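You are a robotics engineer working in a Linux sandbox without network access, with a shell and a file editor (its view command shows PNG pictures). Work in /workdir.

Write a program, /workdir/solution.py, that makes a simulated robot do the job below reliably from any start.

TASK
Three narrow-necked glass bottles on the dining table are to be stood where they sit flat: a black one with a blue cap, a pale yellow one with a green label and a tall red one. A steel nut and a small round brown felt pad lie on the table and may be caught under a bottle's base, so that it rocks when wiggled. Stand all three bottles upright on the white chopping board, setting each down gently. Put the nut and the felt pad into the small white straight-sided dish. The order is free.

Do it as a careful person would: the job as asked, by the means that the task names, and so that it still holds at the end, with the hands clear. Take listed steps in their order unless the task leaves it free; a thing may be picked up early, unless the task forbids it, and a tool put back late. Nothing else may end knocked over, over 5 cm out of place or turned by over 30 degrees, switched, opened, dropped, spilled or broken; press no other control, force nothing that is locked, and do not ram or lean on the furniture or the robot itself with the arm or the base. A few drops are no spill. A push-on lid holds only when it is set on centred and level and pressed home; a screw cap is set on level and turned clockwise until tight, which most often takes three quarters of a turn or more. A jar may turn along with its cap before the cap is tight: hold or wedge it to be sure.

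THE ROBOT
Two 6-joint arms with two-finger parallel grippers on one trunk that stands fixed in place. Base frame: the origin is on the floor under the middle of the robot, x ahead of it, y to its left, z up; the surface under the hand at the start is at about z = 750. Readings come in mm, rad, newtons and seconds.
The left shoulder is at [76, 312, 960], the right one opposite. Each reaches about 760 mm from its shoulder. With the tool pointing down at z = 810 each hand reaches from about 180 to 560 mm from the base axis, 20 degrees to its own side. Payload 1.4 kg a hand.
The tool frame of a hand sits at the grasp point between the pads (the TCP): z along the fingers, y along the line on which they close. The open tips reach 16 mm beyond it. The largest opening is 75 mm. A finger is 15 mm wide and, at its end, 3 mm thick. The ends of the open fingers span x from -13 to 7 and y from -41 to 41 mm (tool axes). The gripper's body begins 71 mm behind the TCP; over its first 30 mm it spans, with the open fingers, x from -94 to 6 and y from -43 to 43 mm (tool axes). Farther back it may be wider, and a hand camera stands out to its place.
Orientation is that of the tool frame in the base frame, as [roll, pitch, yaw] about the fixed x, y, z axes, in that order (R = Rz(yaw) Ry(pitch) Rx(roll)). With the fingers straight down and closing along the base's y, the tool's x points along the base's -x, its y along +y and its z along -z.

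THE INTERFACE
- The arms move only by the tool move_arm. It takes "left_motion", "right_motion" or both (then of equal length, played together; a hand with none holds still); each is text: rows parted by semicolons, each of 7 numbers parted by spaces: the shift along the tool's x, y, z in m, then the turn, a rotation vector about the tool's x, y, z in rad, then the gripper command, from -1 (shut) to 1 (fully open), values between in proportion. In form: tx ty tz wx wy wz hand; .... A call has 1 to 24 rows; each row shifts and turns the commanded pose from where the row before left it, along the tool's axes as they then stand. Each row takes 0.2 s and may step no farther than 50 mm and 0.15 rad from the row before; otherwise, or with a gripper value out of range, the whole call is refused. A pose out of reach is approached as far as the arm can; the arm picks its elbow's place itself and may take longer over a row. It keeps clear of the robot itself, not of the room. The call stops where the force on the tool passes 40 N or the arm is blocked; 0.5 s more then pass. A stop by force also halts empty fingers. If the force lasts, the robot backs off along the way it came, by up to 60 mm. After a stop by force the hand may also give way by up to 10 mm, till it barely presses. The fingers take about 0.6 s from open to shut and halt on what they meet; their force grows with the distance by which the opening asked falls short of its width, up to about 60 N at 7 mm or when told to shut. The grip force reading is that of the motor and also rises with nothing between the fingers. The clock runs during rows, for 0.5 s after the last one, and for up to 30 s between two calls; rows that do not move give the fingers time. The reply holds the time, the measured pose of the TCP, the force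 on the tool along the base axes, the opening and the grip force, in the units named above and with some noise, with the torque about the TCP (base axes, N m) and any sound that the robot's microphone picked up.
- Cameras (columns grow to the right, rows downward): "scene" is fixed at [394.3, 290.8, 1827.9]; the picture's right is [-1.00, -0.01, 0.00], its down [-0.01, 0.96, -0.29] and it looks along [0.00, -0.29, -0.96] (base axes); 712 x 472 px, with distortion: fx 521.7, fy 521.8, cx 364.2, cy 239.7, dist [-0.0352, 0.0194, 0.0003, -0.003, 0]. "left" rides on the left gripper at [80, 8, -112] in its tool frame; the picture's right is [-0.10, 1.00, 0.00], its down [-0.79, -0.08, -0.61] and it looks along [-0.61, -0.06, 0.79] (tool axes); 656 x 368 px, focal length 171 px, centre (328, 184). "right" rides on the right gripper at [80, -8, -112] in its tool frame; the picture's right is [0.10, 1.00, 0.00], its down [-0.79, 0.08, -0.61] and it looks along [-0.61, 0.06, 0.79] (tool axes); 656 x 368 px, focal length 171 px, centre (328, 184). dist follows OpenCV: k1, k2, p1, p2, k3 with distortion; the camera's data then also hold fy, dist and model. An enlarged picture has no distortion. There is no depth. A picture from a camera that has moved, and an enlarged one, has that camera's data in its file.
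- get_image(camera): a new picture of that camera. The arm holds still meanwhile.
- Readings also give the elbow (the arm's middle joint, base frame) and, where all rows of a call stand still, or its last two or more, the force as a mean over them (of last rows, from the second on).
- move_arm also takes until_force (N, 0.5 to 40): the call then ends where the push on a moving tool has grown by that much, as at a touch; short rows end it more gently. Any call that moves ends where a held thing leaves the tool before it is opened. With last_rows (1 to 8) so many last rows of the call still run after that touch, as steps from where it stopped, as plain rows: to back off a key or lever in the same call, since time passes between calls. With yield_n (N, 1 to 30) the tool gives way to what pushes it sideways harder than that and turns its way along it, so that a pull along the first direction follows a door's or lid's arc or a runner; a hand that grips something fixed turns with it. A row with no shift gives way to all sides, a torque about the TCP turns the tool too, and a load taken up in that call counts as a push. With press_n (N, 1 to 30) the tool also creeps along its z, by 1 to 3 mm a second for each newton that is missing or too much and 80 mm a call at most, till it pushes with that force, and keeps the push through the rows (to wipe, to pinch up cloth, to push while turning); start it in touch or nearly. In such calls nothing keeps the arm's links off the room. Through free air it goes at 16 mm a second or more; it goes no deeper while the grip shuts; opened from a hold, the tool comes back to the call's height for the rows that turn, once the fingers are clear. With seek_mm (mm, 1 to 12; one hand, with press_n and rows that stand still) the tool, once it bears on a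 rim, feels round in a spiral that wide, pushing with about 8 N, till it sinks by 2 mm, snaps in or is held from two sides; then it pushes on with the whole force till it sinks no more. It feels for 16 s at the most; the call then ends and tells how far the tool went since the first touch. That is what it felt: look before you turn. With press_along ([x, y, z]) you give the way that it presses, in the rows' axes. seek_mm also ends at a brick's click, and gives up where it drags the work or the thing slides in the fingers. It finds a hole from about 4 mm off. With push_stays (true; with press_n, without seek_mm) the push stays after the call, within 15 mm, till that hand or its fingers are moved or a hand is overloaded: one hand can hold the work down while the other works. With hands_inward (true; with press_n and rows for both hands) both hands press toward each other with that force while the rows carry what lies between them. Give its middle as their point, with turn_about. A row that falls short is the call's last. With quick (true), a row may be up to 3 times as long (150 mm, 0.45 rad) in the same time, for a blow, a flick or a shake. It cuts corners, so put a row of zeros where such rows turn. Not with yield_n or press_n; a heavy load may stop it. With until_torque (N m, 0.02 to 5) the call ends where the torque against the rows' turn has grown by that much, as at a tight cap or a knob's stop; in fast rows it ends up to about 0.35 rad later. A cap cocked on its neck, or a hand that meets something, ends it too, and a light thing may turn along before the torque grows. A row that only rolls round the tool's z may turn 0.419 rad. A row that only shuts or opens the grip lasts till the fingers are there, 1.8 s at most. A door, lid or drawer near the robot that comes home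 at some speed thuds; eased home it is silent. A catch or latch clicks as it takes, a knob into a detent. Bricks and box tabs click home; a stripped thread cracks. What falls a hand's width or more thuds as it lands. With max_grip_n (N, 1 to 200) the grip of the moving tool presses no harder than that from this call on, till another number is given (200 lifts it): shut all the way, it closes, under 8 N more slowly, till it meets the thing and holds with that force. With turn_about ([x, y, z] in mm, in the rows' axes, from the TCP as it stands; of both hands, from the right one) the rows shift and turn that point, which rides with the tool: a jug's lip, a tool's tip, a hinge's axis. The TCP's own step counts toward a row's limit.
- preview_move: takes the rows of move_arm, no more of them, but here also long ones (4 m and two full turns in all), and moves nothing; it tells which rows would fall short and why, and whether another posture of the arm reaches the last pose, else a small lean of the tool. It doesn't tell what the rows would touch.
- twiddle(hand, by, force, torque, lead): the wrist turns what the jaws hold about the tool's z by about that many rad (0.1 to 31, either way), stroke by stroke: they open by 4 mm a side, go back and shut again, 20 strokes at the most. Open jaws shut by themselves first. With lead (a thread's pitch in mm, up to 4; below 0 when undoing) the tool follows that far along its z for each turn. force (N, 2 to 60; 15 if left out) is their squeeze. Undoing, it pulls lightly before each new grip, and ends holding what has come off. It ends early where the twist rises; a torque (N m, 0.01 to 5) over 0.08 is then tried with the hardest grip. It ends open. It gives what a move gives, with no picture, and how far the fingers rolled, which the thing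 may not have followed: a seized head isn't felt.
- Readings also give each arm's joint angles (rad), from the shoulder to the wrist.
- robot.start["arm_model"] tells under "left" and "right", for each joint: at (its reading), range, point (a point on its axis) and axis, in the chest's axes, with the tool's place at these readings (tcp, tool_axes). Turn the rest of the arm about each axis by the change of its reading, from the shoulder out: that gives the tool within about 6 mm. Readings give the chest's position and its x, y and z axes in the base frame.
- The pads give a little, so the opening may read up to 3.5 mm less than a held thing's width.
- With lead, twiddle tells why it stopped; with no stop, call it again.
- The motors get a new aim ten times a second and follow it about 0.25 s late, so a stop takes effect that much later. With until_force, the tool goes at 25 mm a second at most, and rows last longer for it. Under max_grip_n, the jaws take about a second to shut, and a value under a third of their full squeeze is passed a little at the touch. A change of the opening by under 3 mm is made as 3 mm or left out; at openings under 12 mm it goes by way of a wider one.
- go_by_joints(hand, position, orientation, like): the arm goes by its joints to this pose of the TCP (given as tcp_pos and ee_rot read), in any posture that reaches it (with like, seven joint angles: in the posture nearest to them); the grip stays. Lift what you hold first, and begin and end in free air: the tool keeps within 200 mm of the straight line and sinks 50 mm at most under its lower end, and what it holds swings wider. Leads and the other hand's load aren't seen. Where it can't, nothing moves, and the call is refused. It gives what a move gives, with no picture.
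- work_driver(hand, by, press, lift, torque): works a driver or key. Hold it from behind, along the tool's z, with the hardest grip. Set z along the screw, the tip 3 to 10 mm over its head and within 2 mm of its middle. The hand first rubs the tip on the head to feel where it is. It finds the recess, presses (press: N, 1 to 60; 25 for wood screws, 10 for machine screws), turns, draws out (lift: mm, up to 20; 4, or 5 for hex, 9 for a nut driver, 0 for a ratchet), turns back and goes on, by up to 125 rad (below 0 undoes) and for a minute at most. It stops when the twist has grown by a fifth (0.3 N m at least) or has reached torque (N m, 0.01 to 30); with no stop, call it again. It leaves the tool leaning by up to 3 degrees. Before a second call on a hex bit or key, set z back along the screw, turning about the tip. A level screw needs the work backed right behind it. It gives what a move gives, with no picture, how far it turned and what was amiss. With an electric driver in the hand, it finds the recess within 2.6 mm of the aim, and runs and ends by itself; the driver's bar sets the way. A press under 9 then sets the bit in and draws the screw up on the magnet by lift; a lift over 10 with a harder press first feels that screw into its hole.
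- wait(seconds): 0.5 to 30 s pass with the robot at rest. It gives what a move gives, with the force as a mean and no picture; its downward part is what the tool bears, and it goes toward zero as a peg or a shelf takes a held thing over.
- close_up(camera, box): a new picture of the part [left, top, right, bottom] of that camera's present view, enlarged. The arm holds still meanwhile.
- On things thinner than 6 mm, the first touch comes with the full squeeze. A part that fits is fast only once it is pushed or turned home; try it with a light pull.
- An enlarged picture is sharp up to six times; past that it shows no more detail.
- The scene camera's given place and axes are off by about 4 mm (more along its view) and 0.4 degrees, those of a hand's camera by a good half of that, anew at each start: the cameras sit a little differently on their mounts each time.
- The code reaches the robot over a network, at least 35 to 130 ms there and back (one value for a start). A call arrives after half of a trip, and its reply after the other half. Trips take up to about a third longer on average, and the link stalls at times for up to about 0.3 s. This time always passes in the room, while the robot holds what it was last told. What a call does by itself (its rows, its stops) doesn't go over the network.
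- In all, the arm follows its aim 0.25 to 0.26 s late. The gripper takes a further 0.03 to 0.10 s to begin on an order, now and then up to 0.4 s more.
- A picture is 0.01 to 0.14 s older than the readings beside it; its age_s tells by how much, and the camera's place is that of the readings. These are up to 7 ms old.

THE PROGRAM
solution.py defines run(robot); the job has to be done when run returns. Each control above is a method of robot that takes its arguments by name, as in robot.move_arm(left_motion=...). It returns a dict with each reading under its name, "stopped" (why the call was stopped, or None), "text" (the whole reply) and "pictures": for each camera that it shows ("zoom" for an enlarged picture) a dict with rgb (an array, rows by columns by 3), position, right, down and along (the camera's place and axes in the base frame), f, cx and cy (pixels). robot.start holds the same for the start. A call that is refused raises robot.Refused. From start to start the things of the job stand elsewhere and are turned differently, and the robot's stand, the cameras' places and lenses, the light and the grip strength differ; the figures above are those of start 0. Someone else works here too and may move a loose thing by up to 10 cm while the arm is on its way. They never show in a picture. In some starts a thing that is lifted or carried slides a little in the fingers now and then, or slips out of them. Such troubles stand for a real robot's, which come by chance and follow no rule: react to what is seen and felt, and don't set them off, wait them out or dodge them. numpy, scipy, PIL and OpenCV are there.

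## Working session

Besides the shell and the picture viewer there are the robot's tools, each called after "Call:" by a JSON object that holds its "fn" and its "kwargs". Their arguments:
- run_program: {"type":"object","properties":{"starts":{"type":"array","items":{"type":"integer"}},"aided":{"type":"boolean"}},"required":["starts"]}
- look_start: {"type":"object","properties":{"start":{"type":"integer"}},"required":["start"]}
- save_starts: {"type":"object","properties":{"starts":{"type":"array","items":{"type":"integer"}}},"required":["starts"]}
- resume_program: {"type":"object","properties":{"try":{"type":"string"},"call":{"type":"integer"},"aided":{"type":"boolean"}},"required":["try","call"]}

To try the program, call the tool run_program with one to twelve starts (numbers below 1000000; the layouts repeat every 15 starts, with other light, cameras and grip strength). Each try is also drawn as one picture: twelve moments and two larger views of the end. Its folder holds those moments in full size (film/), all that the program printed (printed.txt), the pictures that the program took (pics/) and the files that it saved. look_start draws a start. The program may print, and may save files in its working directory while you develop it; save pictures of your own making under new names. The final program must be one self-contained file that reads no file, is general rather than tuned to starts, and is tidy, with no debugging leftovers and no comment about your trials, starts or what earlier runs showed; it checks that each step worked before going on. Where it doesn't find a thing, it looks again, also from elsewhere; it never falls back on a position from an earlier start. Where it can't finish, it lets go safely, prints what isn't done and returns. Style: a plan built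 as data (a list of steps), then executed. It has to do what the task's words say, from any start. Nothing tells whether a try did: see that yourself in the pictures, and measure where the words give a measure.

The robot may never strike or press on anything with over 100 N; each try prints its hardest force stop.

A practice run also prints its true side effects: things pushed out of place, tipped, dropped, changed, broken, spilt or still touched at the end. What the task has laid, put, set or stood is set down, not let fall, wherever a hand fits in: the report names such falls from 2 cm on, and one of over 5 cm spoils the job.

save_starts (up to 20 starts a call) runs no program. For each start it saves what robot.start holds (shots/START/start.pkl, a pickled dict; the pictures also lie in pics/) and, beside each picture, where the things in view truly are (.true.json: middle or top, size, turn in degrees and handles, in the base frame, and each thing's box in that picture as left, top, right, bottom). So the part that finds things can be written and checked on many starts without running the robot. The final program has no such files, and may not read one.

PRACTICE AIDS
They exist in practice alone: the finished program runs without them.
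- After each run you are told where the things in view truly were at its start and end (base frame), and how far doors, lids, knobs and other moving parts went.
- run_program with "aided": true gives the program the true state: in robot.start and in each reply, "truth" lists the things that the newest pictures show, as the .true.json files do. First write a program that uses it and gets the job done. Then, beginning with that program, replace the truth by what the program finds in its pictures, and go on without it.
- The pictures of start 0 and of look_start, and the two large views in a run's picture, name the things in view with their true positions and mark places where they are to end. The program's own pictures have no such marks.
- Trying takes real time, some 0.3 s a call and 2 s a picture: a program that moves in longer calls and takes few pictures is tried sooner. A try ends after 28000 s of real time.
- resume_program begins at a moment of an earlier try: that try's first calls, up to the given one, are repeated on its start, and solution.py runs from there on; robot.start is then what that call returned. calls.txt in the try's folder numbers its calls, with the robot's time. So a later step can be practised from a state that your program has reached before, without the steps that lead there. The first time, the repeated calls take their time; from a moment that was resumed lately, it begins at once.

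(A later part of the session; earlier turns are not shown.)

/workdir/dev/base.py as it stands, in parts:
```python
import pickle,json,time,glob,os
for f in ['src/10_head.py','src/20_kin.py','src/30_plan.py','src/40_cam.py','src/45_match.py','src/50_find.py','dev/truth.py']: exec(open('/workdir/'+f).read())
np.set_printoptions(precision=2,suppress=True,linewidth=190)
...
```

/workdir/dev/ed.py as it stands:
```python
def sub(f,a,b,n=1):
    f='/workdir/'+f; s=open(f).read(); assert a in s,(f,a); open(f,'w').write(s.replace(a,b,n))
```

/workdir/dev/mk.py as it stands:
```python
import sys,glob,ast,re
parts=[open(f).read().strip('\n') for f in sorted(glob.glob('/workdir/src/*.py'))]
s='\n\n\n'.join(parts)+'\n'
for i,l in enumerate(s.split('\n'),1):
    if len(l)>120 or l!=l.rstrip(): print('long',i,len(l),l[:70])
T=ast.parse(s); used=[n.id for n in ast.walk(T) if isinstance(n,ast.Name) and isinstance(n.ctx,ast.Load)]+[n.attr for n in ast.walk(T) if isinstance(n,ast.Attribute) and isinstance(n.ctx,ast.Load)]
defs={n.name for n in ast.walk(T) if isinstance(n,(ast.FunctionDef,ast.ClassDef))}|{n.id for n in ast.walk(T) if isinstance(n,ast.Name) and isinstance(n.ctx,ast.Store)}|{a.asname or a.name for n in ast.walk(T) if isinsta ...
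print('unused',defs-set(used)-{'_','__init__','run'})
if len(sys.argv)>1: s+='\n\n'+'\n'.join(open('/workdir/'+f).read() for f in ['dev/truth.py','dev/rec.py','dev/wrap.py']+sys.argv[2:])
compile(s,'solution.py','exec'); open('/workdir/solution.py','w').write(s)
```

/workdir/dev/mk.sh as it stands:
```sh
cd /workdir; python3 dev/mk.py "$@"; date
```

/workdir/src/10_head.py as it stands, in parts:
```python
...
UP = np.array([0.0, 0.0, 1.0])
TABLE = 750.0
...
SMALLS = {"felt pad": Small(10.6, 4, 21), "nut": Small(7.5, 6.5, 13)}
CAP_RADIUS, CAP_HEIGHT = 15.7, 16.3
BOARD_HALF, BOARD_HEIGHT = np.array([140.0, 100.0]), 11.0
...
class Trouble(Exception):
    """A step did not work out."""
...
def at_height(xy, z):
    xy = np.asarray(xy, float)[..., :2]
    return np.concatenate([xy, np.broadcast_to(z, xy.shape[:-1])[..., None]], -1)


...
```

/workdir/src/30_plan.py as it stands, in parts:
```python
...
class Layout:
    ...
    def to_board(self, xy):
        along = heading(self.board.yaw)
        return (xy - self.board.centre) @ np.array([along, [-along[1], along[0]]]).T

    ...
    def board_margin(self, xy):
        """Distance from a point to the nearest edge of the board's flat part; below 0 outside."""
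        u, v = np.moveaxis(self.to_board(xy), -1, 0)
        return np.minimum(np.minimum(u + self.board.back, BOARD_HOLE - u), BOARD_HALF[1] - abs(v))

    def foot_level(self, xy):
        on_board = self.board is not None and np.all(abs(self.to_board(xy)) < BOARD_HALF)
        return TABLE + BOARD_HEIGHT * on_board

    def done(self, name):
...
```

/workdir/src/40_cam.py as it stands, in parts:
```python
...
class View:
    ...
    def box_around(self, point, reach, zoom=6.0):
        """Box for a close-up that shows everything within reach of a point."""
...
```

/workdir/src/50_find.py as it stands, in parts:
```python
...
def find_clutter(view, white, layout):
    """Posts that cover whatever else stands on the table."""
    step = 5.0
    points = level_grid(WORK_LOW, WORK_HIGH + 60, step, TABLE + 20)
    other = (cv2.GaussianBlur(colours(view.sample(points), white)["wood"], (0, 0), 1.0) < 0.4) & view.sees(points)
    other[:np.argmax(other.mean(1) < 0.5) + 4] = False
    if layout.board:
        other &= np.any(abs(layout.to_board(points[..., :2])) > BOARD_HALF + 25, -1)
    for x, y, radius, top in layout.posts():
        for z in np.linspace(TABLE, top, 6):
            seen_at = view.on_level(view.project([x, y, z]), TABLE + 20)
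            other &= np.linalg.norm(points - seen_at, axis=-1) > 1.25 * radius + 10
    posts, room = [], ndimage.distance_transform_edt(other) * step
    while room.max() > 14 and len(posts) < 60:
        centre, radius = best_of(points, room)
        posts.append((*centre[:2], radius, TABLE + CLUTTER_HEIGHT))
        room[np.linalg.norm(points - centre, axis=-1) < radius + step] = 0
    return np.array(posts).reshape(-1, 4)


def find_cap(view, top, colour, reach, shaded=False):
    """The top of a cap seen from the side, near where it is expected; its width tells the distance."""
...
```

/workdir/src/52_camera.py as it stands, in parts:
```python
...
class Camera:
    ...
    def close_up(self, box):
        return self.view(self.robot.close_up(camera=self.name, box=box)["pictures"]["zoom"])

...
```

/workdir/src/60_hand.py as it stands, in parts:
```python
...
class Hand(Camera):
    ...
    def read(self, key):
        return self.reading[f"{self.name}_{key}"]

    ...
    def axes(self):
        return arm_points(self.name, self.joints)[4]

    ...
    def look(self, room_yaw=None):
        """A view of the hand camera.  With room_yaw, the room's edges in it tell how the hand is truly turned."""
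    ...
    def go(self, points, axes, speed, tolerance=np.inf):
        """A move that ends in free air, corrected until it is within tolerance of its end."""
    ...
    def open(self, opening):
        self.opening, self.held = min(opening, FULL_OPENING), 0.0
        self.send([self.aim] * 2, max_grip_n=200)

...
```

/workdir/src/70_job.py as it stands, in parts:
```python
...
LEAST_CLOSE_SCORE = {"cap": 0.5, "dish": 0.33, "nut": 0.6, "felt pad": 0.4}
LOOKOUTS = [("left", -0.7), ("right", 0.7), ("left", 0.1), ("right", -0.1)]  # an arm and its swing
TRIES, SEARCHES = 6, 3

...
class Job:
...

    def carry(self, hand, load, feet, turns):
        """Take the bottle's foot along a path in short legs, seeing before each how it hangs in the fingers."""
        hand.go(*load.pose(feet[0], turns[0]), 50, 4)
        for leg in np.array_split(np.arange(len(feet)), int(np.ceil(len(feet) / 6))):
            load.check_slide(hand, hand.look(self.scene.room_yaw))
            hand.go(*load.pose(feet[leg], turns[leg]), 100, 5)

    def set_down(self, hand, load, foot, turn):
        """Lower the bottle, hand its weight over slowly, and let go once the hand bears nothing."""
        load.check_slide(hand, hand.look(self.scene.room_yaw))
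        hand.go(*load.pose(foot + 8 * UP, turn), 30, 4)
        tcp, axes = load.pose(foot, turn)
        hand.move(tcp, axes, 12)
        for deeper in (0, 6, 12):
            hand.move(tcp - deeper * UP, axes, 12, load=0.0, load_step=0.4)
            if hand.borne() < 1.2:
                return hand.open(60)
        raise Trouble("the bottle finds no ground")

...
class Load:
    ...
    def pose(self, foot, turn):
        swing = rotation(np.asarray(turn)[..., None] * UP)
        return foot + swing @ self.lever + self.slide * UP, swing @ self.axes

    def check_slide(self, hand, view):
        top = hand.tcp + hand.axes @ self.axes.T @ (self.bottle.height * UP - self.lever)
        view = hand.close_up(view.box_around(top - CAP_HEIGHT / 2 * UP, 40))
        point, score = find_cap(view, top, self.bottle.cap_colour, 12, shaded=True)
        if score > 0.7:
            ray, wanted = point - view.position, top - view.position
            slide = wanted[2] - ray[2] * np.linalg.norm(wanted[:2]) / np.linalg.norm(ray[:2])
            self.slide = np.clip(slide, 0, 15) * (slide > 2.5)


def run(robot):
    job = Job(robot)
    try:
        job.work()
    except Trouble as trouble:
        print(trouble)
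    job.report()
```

View /workdir/m1.png

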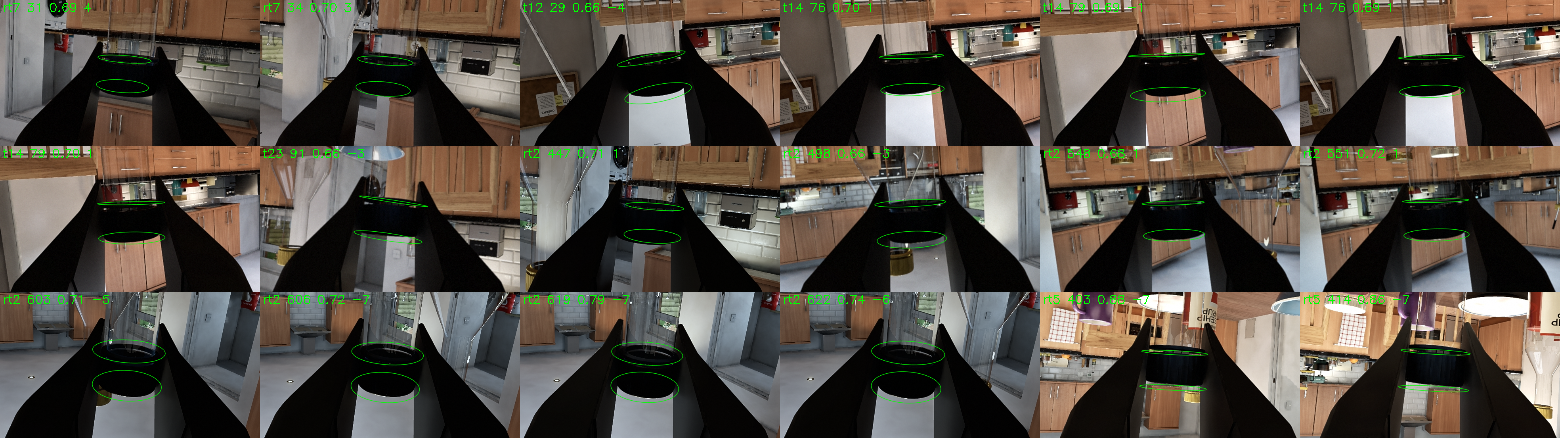

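```bash
cd /workdir; python3 - <<'E'
exec(open('/workdir/dev/ed.py').read())
J='src/70_job.py'
s=open(J).read(); a=s.index('    def carry('); b=s.index('    def set_down')
s=s[:a]+'''    def carry(self, hand, load, feet, turns):
        """Take the bottle's foot along a path in short legs, one of which begins just before the board's edge.

        Before each leg the hand sees how the bottle hangs.  One that has slid far is set down to be gripped anew.
        """
        room = load.bottle.radius + 10
        edge = np.flatnonzero(np.diff(self.layout.off_board(feet[:, :2]) > room))
        stops = sorted({*range(0, len(feet) - 3, 6), *edge, 0, len(feet) - 1})
        hand.go(*load.pose(feet[0], turns[0]), 50, 4)
        for here, there in zip(stops, stops[1:]):
            load.check_slide(hand, hand.look(self.scene.room_yaw))
            if load.slide > MOST_SLIDE and (here == 0 or self.layout.is_flat(feet[here, :2], room)):
                self.set_down(hand, load, at_height(feet[here], self.layout.foot_level(feet[here, :2])), turns[here])
                raise Trouble("the bottle has slid in the fingers")
            hand.go(*load.pose(feet[here:there + 1], turns[here:there + 1]), 100, 5)

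'''+s[b:]
a=s.index('    def check_slide'); b=s.index('def run(')
s=s[:a]+'''    def check_slide(self, hand, view):
        """Measure the slide by the cap.  A cap that does not show is taken to have slid far."""
        top = hand.tcp + hand.axes @ self.axes.T @ (self.bottle.height * UP - self.lever)
        view = hand.close_up(view.box_around(top - CAP_HEIGHT * UP, 42))
        point, score = find_cap(view, top - 8 * UP, self.bottle.cap_colour, 20, shaded=True)
        ray, wanted = point - view.position, top - view.position
        slide = wanted[2] - ray[2] * np.linalg.norm(wanted[:2]) / np.linalg.norm(ray[:2])
        self.slide = np.clip(slide, 0, 25) * (slide > 2.5) if score > LEAST_CLOSE_SCORE["cap"] else MOST_SLIDE + 2


'''+s[b:]
open(J,'w').write(s)
sub(J,'for deeper in (0, 6, 12):','for deeper in (0, 6, 12, 18, 24):')
sub(J,'TRIES, SEARCHES = 6, 3','MOST_SLIDE = 11.0  # a bottle that has slid farther than this is held by the edge of its cap only\nTRIES, SEARCHES = 8, 4')
P='src/30_plan.py'
sub(P,'''    def foot_level(self, xy):
        on_board = self.board is not None and np.all(abs(self.to_board(xy)) < BOARD_HALF)
        return TABLE + BOARD_HEIGHT * on_board
''','''    def off_board(self, xy):
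        """How far a point lies outside the board's outline; below 0 inside."""
        return (abs(self.to_board(xy)) - BOARD_HALF).max(-1)

    def foot_level(self, xy):
        return TABLE + BOARD_HEIGHT * (self.board is not None and self.off_board(xy) < 0)

    def is_flat(self, xy, radius):
        """Whether a foot of that radius would rest neither on an edge of the board nor on a small thing."""
        gaps = [np.linalg.norm(xy - self.places[name]) - SMALLS[name].radius for name in SMALLS if name in self.places]
        return min([max(self.off_board(xy), self.board_margin(xy)), *gaps]) > radius
''')
sub('src/50_find.py','other &= np.any(abs(layout.to_board(points[..., :2])) > BOARD_HALF + 25, -1)','other &= layout.off_board(points[..., :2]) > 25')
E
sh dev/mk.sh dev; sed 's/array//g' runs/019_start211/log.txt | grep -E "SURVEY|SEARCH|==|PRINT|scores.*boa|sight (sma|cap 0.[0-6])|touched|at  " | grep -v "op 7[45]" | cut -c1-175 | head -48
```

```text
unused set()
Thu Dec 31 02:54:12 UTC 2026
SEARCH {'yellow bottle'}
      scores boa 0.88 dis 0.94 bot 0.97 bot 0.20 bot 0.90 sma 0.92 sma 0.94 boa 0.40 dis 0.46 bot 0.65 bot 0.24 bot 0.47 sma 0.59 sma 0.94
      scores boa 0.33 dis 0.44 bot 0.73 bot 0.66 bot 0.16 sma 0.86 sma 0.78
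 28 SURVEY dis [ 310 -129]2 bla [412 216]2 yel [ 557 -395]237 red [551 230]2 fel [ 485 -300]3 nut [325  60]3 board (([632.,  56.]), 3, 140) clutter 20
== yellow bottle right [ 30. -11.  31.] [582.2  13.3] 18
 31 sight cap 0.25 miss [74.2 21.8 21.2] rel [-15.3  -2.4  71.9] off [0 0 0 0 0 0] | [ 330 -327  750  940] t0
PRINT yellow bottle: the yellow bottle is not where it was seen
SEARCH {'yellow bottle'}
      scores boa 0.87 dis 0.94 bot 0.97 bot 0.20 bot 0.90 sma 0.90 sma 0.94 boa 0.52 dis 0.82 bot 0.97 bot 0.24 bot 0.89 sma 0.85 sma 0.94
      scores boa 0.67 dis 0.89 bot 0.55 bot 0.52 bot 0.52 sma 0.89 sma 0.93
      scores boa 0.64 dis 0.70 bot 0.73 bot 0.25 bot 0.30 sma 0.81 sma 0.94
      scores boa 0.73 dis 0.53 bot 0.72 bot 0.32 bot 0.83 sma 0.79 sma 0.94
 73 SURVEY dis [ 310 -129]2 bla [412 216]2 yel - red [551 230]2 fel [ 485 -300]3 nut [325  60]3 board (([632.,  56.]), 3, 140) clutter 20
== black bottle left [ 30. -13. -23.] [546.   91.5] 5
SEARCH {'yellow bottle'}
      scores boa 0.86 dis 0.94 bot 0.92 bot 0.19 bot 0.91 sma 0.91 sma 0.94 boa 0.62 dis 0.96 bot 0.39 bot 0.24 bot 0.76 sma 0.35 sma 0.94
      scores boa 0.52 dis 0.82 bot 0.86 bot 0.49 bot 0.42 sma 0.90 sma 0.94
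      scores boa 0.38 dis 0.61 bot 0.48 bot 0.20 bot 0.25 sma 0.43 sma 0.54
      scores boa 0.69 dis 0.93 bot 0.92 bot 0.57 bot 0.82 sma 0.84 sma 0.93
143 SURVEY dis [ 310 -129]2 bla [549 105]3 yel [ 339 -326]9 red [551 229]3 fel [ 485 -300]3 nut [325  60]3 board (([632.,  56.]), 3, 140) clutter 20
== yellow bottle right [30. 25. 32.] [566.2  12.5] 19
190 SURVEY dis [ 310 -129]2 bla [549 105]3 yel [557  22]2 red [551 229]3 fel [ 485 -300]3 nut [325  60]3 board (([632.,  56.]), 3, 140) clutter 17
      scores boa 0.86 dis 0.94 bot 0.93 bot 0.80 bot 0.92 sma 0.91 sma 0.94
== red bottle left [ 30.  -8. -21.] [642.9  76.6] 5
231 SURVEY dis [ 310 -129]2 bla [549 105]3 yel [557  22]2 red [642  81]3 fel [ 485 -300]3 nut [325  60]3 board (([632.,  56.]), 3, 140) clutter 17
      scores boa 0.84 dis 0.94 bot 0.92 bot 0.81 bot 0.93 sma 0.90 sma 0.94
== felt pad right [-0. 90. 34. 76.]  0
234 sight sma 0.92 miss [ 4.3 -9.9 -3.9] rel [  0.7 -12.3  82.8] off [ -9 -14   9  12 -10 -29] | [ 488 -301  750  754] t0
237 sight sma 0.43 miss [-9.3 11.   7.9] rel [ 6.7 10.4 23. ] off [-25   7 -11   4  -9 -33] | [ 494 -239  750  754] t0
243 touched   [ 486.  -301.   764.6] e [ 1.4  0.5 11.5] w 0.0 -5.2 op 50.1 | [ 494 -239  750  754] t0
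245 sight sma 0.22 miss [ 11.  -14.3   2.4] rel [ 0.8 -0.3 11.7] off [-25   3  -8   5  -9 -33] | [ 494 -239  750  754] t0
245 at        [ 485.5 -301.   766. ] e [ 1.4  0.5 11.5] w 0.0 -5.2 op 50.1 | [ 494 -239  750  754] t0
PRINT felt pad: the fingers missed the felt pad
258 SURVEY dis [ 310 -129]2 bla [549 105]3 yel [557  22]2 red [642  81]3 fel [ 491 -238]3 nut [325  60]3 board (([632.,  56.]), 3, 140) clutter 17
      scores boa 0.84 dis 0.94 bot 0.92 bot 0.81 bot 0.93 sma 0.90 sma 0.94
== felt pad right [23. 90. 34. 76.]  1
261 sight sma 0.89 miss [ -1.3 -11.2  -8.1] rel [  3.8 -16.   83.4] off [ -2  16 -25  39  -8 -30] | [ 494 -239  750  754] t0
264 sight sma 0.85 miss [ 2.4 -1.9 -2.8] rel [ 1.8 -3.3 28.4] off [  2  13 -21  39  -8 -29] | [ 494 -239  750  754] t0
267 touched   [ 490.  -240.1  765.5] e [1.2 0.1 7.5] w 0.0 -3.5 op 50.4 | [ 494 -239  750  754] t0
269 sight sma 0.76 miss [-5.9 -4.   9.2] rel [ 1.7 -0.6 12.1] off [  4  13 -22  39  -8 -26] | [ 494 -239  750  754] t0
269 at        [ 490.1 -239.2  766.1] e [1.2 0.1 7.5] w 0.0 -3.5 op 50.4 | [ 494 -239  750  754] t0
290 SURVEY dis [ 310 -129]2 bla [549 105]3 yel [557  22]2 red [642  81]3 fel [ 305 -129]3 nut [325  60]3 board (([632.,  56.]), 3, 140) clutter 17
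      scores boa 0.84 dis 0.94 bot 0.92 bot 0.81 bot 0.93 sma 0.84 sma 0.94
== nut left [-42.  90. -60.  76.]  0
293 sight sma 0.94 miss [ 3.7 -7.1 -3.9] rel [-3.1 -1.2 81.6] off [ 12 -22  32  -4 -34 -27] | [328  60 750 756] t0
296 sight sma 0.89 miss [-1.6 -0.2  2.7] rel [-0.6 -2.6 26.1] off [ 13 -20  31  -4 -34 -27] | [328  60 750 756] t0
299 touched   [326.6  57.4 768.1] e [ 0.1  1.2 10.2] w 0.0 -6.7 op 49.8 | [328  60 750 756] t0
301 sight sma 0.88 miss [ 1.3 -2.9 -5.1] rel [ 0.  -1.6  9.9] off [ 15 -13  27  -7 -34 -27] | [328  60 750 756] t0
```

```bash
cd /workdir; wc -l src/* solution.py; cat src/70_job*
```

```text
    56 src/10_head.py
   110 src/20_kin.py
   352 src/30_plan.py
    93 src/40_cam.py
    83 src/45_match.py
   169 src/50_find.py
    54 src/52_camera.py
    48 src/55_track.py
   203 src/60_hand.py
   355 src/70_job.py
  1640 solution.py
  3163 total
# ---------------------------------------------------------------- the job

THINGS = [*BOTTLES, *SMALLS]
LEAST_SCORE = {**dict.fromkeys(BOTTLES, 0.55), "board": 0.42, "dish": 0.7, "nut": 0.83, "felt pad": 0.66}
LEAST_CLOSE_SCORE = {"cap": 0.5, "dish": 0.33, "nut": 0.6, "felt pad": 0.4}
LOOKOUTS = [("left", -0.7), ("right", 0.7), ("left", 0.1), ("right", -0.1)]  # an arm and its swing
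MOST_SLIDE = 11.0  # a bottle that has slid farther than this is held by the edge of its cap only
TRIES, SEARCHES = 8, 4


def recognise(view, white, layout):
    """The layout with all that the view shows at the places where it shows them."""
    board, score = find_board(view, white)
    if score > LEAST_SCORE["board"] and not (layout.board and same_board(layout.board, board)):
        layout = Layout(layout.places, board, layout.clutter)
    for name in ("dish", *THINGS):
        if name in BOTTLES:
            point, score = find_bottle(view, white, BOTTLES[name])
            point = view.on_level(view.project(point), layout.foot_level(point[:2]) + BOTTLES[name].height)
        elif name == "dish":
            point, score = find_dish(view, white)
        else:
            point, score = find_small(view, white, name)
        if score > LEAST_SCORE[name]:
            layout = layout.moved(name, point[:2])
    return layout


def same_board(old, new):
    return np.linalg.norm(old.centre - new.centre) < 15 and abs(np.sin(old.yaw - new.yaw)) < 0.12


class Job:
    """Surveys the table, plans, and carries the steps out."""

    def __init__(self, robot):
        self.hands = {name: Hand(robot, name) for name in ARM_BASE}
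        self.scene = SceneCamera(robot)
        self.layout = Layout()
        self.tried, self.searches = [], 0

    # ---- looking

    def missing(self):
        names = {"dish", *THINGS} - self.layout.places.keys()
        return names if self.layout.board else names | {"board"}

    def survey(self):
        """Look at the table.  What is hidden keeps its place unless it was disturbed; for the rest, search."""
        view = self.scene.panorama(self.scene.look())
        white = table_white(view)
        self.layout = recognise(view, white, self.layout)
        self.layout.clutter = find_clutter(view, white, self.layout)
        may_be_covered = set(SMALLS) if any(name in BOTTLES for name in self.to_do()) else set()
        if self.missing() - may_be_covered and self.searches < SEARCHES:
            self.search()

    def search(self):
        """Look for what is missing with the hand cameras, from above the bottles."""
        self.searches += 1
        for name, swing in LOOKOUTS:
            if self.missing():
                hand = self.hands[name]
                persist(hand.travel, tucked(swing), self.obstacles())
                view = hand.panorama(hand.look(self.scene.room_yaw))
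                self.layout = self.layout.filled_from(recognise(view, table_white(view), Layout()))
                persist(self.park, hand)

    def sight(self, hand, name, reach, level=True):
        """Look for the hand's target within reach of where it is expected; tells whether it is there."""
        view = hand.look(self.scene.room_yaw if level else None)
        target = hand.target
        if name in BOTTLES:
            view = hand.close_up(view.box_around(target - CAP_HEIGHT / 2 * UP, reach + 25))
            found, kind, depth_noise = find_cap(view, target, BOTTLES[name].cap_colour, reach), "cap", 8
        elif name == "dish":
            view = hand.close_up(view.box_around(target, reach + DISH_RADIUS))
            found, kind, depth_noise = find_rim(view, target, reach), name, 5
        else:
            view = hand.close_up(view.box_around(target, reach + 15))
            found, kind, depth_noise = find_small_close(view, target, name, reach), name, 8
        if found.score > LEAST_CLOSE_SCORE[kind]:
            hand.observe(found.point, depth_noise)
        return found.score > LEAST_CLOSE_SCORE[kind]

    def insist(self, hand, name, reach, level=True):
        if not self.sight(hand, name, reach, level):
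            raise Trouble(f"the {name} is not where it was seen")

    # ---- bottles

    def stand_bottle(self, hand, step):
        """Take a bottle by its cap, carry it low to its spot and set it down."""
        bottle, start = BOTTLES[step.name], self.layout.places[step.name]
        foot = self.layout.foot_level(start)
        self.grip_cap(hand, step, at_height(start, foot + bottle.height))
        start, axes = hand.target[:2], hand.axes
        load = Load(bottle, hand.tcp - at_height(start, foot), axes)
        self.take_weight(hand, bottle)
        _, level, path = bottle_path(self.layout, step.name, start, step.spot)
        feet = at_height(along_path(path, 20), level)
        turns = carry_yaws(step.hand, feet, step.pick_yaw, step.place_yaw) - step.pick_yaw
        self.carry(hand, load, feet, turns)
        if self.spot_is_gone(step):
            self.carry(hand, load, feet[::-1], turns[::-1])
            raise Trouble("the board has been moved")
        self.set_down(hand, load, at_height(step.spot, TABLE + BOARD_HEIGHT), turns[-1])
        hand.go(hand.tcp - BOTTLE_VIEW * hand.axes[:, 2], hand.axes, 80)
        hand.estimate.expect(at_height(step.spot, TABLE + BOARD_HEIGHT + bottle.height), (6, 6, 1))
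        return hand.target[:2] if self.sight(hand, step.name, 25) else None

    def spot_is_gone(self, step):
        """Whether the board has been moved so far that the bottle would not stand on it."""
        view = self.scene.look()
        board, score = find_board(view, table_white(view))
        shift = board.centre - self.layout.board.centre
        return (score > LEAST_SCORE["board"] and np.linalg.norm(shift) > 20
                and self.layout.board_margin(step.spot - shift) < BOTTLES[step.name].radius + 3)

    def grip_cap(self, hand, step, top):
        axes = tool_axes(step.pick_yaw, step.pitch)

        def stand_off(distance):
            return hand.target - GRIP_DEPTH * UP - distance * axes[:, 2]

        hand.estimate.expect(top, (4, 4, 1))
        hand.opening = FULL_OPENING
        hand.travel(joints_for(hand.name, stand_off(BOTTLE_VIEW), axes)[0], self.obstacles())
        self.insist(hand, step.name, 45)
        hand.go(stand_off(BOTTLE_VIEW / 2), axes, 80, 6)
        self.insist(hand, step.name, 18)
        hand.go(stand_off(0), axes, 60, 3)
        if self.sight(hand, step.name, 12) and np.linalg.norm(stand_off(0) - hand.tcp) > 3:
            hand.go(stand_off(0), axes, 40, 3)
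        hand.grip(step.name, 2 * CAP_RADIUS - 4, 2 * CAP_RADIUS + 3)

    @staticmethod
    def take_weight(hand, bottle):
        """Pull up a little more each time, until the bottle comes off the table."""
        tcp, axes, pull = hand.tcp, hand.axes, bottle.weight
        for _ in range(8):
            hand.move(tcp + 5 * UP, axes, 40, load=pull)
            if hand.tcp[2] - tcp[2] > 3:
                return hand.learn()
            pull = hand.borne() + 1
        raise Trouble("the bottle does not come off the table")

    def carry(self, hand, load, feet, turns):
        """Take the bottle's foot along a path in short legs, one of which begins just before the board's edge.

        Before each leg the hand sees how the bottle hangs.  One that has slid far is set down to be gripped anew.
        """
        room = load.bottle.radius + 10
        edge = np.flatnonzero(np.diff(self.layout.off_board(feet[:, :2]) > room))
        stops = sorted({*range(0, len(feet) - 3, 6), *edge, 0, len(feet) - 1})
        hand.go(*load.pose(feet[0], turns[0]), 50, 4)
        for here, there in zip(stops, stops[1:]):
            load.check_slide(hand, hand.look(self.scene.room_yaw))
            if load.slide > MOST_SLIDE and (here == 0 or self.layout.is_flat(feet[here, :2], room)):
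                self.set_down(hand, load, at_height(feet[here], self.layout.foot_level(feet[here, :2])), turns[here])
                raise Trouble("the bottle has slid in the fingers")
            hand.go(*load.pose(feet[here:there + 1], turns[here:there + 1]), 100, 5)

    def set_down(self, hand, load, foot, turn):
        """Lower the bottle, hand its weight over slowly, and let go once the hand bears nothing."""
        load.check_slide(hand, hand.look(self.scene.room_yaw))
        hand.go(*load.pose(foot + 8 * UP, turn), 30, 4)
        tcp, axes = load.pose(foot, turn)
        hand.move(tcp, axes, 12)
        for deeper in (0, 6, 12, 18, 24):
            hand.move(tcp - deeper * UP, axes, 12, load=0.0, load_step=0.4)
            if hand.borne() < 1.2:
                return hand.open(60)
        raise Trouble("the bottle finds no ground")

    # ---- the nut and the pad

    def put_in_dish(self, hand, step):
        """Pinch a small thing off the table and lay it on the floor of the dish."""
        start, dish = self.layout.places[step.name], self.layout.places["dish"]
        self.pinch(hand, step, start)
        cost, points, axes = small_path(self.layout, step, hand.target[:2], dish)
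        hand.go(points[0], axes[0], 50)
        if cost < NO_GO:
            hand.go(points, axes, 100)
        else:
            hand.travel(joints_for(hand.name, points[-1], axes[-1])[0], self.obstacles())
        hand.estimate.expect(at_height(dish, TABLE + DISH_HEIGHT), (4, 4, 1))
        if not self.sight(hand, "dish", 35):
            hand.travel(joints_for(hand.name, points[0], axes[0])[0], self.obstacles())
            self.layout = self.layout.without("dish")
            raise Trouble("the dish is not where it was seen")
        self.lay_in(hand, step, axes[-1])
        dish, small = hand.target, SMALLS[step.name]
        view = hand.close_up(hand.look().box_around(dish - 25 * UP, DISH_RADIUS + 10))
        point, score = find_small_close(view, at_height(dish, TABLE + DISH_FLOOR + small.height), step.name, 15)
        inside = np.linalg.norm((point - dish)[:2]) < DISH_RADIUS - small.radius
        return self.layout.places["dish"] if inside and score > LEAST_CLOSE_SCORE[step.name] else None

    def pinch(self, hand, step, start):
        small, axes, level = SMALLS[step.name], tool_axes(step.pick_yaw, step.pick_pitch), self.layout.foot_level(start)

        def over(height):
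            return tcp_over(at_height(hand.target, level + height), axes)

        hand.estimate.expect(at_height(start, level + small.height), (4, 4, 0.5))
        hand.opening = SMALL_OPENING
        hand.travel(joints_for(hand.name, over(SMALL_VIEW), axes)[0], self.obstacles())
        self.insist(hand, step.name, 35)
        hand.go(over(16), axes, 80, 3)
        self.insist(hand, step.name, 15, level=False)
        for _ in range(3):
            hand.go(over(10), axes, 40, 2.5)
            self.touch_down(hand, over(0), axes)
            hand.observe_height(over(0)[2])
            self.sight(hand, step.name, 12, level=False)
            across, along, _ = abs((hand.target - hand.tcp - TIP * hand.axes[:, 2]) * (1, 1, 0) @ axes)
            if across < 3 and along < 7:
                break
        hand.grip(step.name, small.width - 2.5, 2 * small.radius + 2, 20)

    @staticmethod
    def touch_down(hand, tcp, axes):
        """Lower the fingertips until they stop following."""
        hand.move(tcp - 3 * UP, axes, 25)
        for deeper in (8, 13, 18, 23):
            before = hand.tcp[2]
            hand.move(tcp - deeper * UP, axes, 25)
            if before - hand.tcp[2] < 1.2:
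                return
        raise Trouble("the fingertips find no ground")

    def lay_in(self, hand, step, axes):
        """Reach down to the floor of the dish, let go there and come up again."""
        def over(height):
            tips = drop_point(hand.target[:2], step.drop_yaw, step.drop_pitch)
            return tcp_over(at_height(tips, TABLE + height), axes)

        for _ in range(3):
            hand.go(over(RIM_PASS - 3), axes, 40, 3)
            hand.move(over(DISH_FLOOR - 2), axes, 40)
            if hand.tcp[2] < over(DISH_FLOOR + 14)[2]:
                break
            hand.go(over(RIM_PASS), axes, 60)
            self.sight(hand, "dish", 25)
        else:
            hand.move(over(DISH_FLOOR - 2), axes, 40)
        hand.open(hand.held + 7)
        hand.go(over(RIM_PASS + 10), axes, 80)

    # ---- the whole

    def obstacles(self):
        return np.vstack([self.layout.posts(), self.layout.clutter])

    @staticmethod
    def swing_aside(hand):
        """Before anything is known of the table: raise the hand, then swing it out of the fixed camera's way."""
        swings = (hand.joints[0], PARK_SWING[hand.name])
        hand.follow(along_path([hand.joints, *map(tucked, swings)], 0.06)[1:], 200)

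    def park(self, hand):
        hand.travel(tucked(PARK_SWING[hand.name]), self.obstacles())

    def back_off(self, hand, step):
        """After trouble: set down what the hand still holds, open it, and draw it away."""
        if hand.holds():
            hand.move(at_height(hand.tcp, hand.grip_height), hand.axes, 20)
            hand.move(at_height(hand.tcp, hand.grip_height), hand.axes, 12, load=0.0, load_step=0.4)
        hand.settle()
        hand.open(FULL_OPENING if step.name in BOTTLES else max(hand.opening, hand.held + 7))
        away = -BOTTLE_VIEW * hand.axes[:, 2] if step.name in BOTTLES else SMALL_VIEW * UP
        hand.go(hand.tcp + away, hand.axes, 80)

    def execute(self, step):
        """Carry out one step and leave the arm parked.  Only a place that the hand has seen is kept."""
        hand, action = self.hands[step.hand], self.stand_bottle if step.name in BOTTLES else self.put_in_dish
        self.tried.append(step)
        try:
            place = action(hand, step)
        except Trouble as trouble:
            print(f"{step.name}: {trouble}")
            place = None
            persist(self.back_off, hand, step)
        if place is not None:
            self.layout = self.layout.moved(step.name, place)
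        persist(self.park, hand)
        if place is None:
            self.layout = self.layout.without(step.name)

    def to_do(self):
        tries = [step.name for step in self.tried]
        return [name for name in THINGS
                if name in self.layout.places and not self.layout.done(name) and tries.count(name) < TRIES]

    def work(self):
        for hand in self.hands.values():
            persist(self.swing_aside, hand)
        self.scene.level()
        self.survey()
        while plan := make_plan(self.layout, self.to_do(), self.tried):
            for step in plan:
                goal = step.spot if step.name in BOTTLES else self.layout.places["dish"]
                expected = self.layout.moved(step.name, goal)
                self.execute(step)
                self.survey()
                if not (self.layout.done(step.name) and self.layout.agrees_with(expected)):
                    break

    def report(self):
        for name in THINGS:
            where = "on the board" if name in BOTTLES else "in the dish"
            if not self.layout.done(name):
                print(f"Not done: the {name} is not {'seen ' * (name not in self.layout.places)}{where}.")
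        if all(map(self.layout.done, THINGS)):
            print("Done: the bottles stand on the board, and the nut and the felt pad lie in the dish.")


def persist(action, *arguments):
    """Do something that gets the arm to safety, again if the arm is stopped on the way."""
    for _ in range(3):
        try:
            return action(*arguments)
        except Trouble as trouble:
            print(trouble)


class Load:
    """A bottle in the hand: where the tool has to be for its foot to be somewhere."""

    def __init__(self, bottle, lever, axes):
        self.bottle, self.lever, self.axes = bottle, lever, axes
        self.slide = 0.0  # how far the bottle has slid down in the fingers

    def pose(self, foot, turn):
        swing = rotation(np.asarray(turn)[..., None] * UP)
        return foot + swing @ self.lever + self.slide * UP, swing @ self.axes

    def check_slide(self, hand, view):
        """Measure the slide by the cap.  A cap that does not show is taken to have slid far."""
        top = hand.tcp + hand.axes @ self.axes.T @ (self.bottle.height * UP - self.lever)
        view = hand.close_up(view.box_around(top - CAP_HEIGHT * UP, 42))
        point, score = find_cap(view, top - 8 * UP, self.bottle.cap_colour, 20, shaded=True)
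        ray, wanted = point - view.position, top - view.position
        slide = wanted[2] - ray[2] * np.linalg.norm(wanted[:2]) / np.linalg.norm(ray[:2])
        self.slide = np.clip(slide, 0, 25) * (slide > 2.5) if score > LEAST_CLOSE_SCORE["cap"] else MOST_SLIDE + 2


def run(robot):
    job = Job(robot)
    try:
        job.work()
    except Trouble as trouble:
        print(trouble)
    job.report()
```

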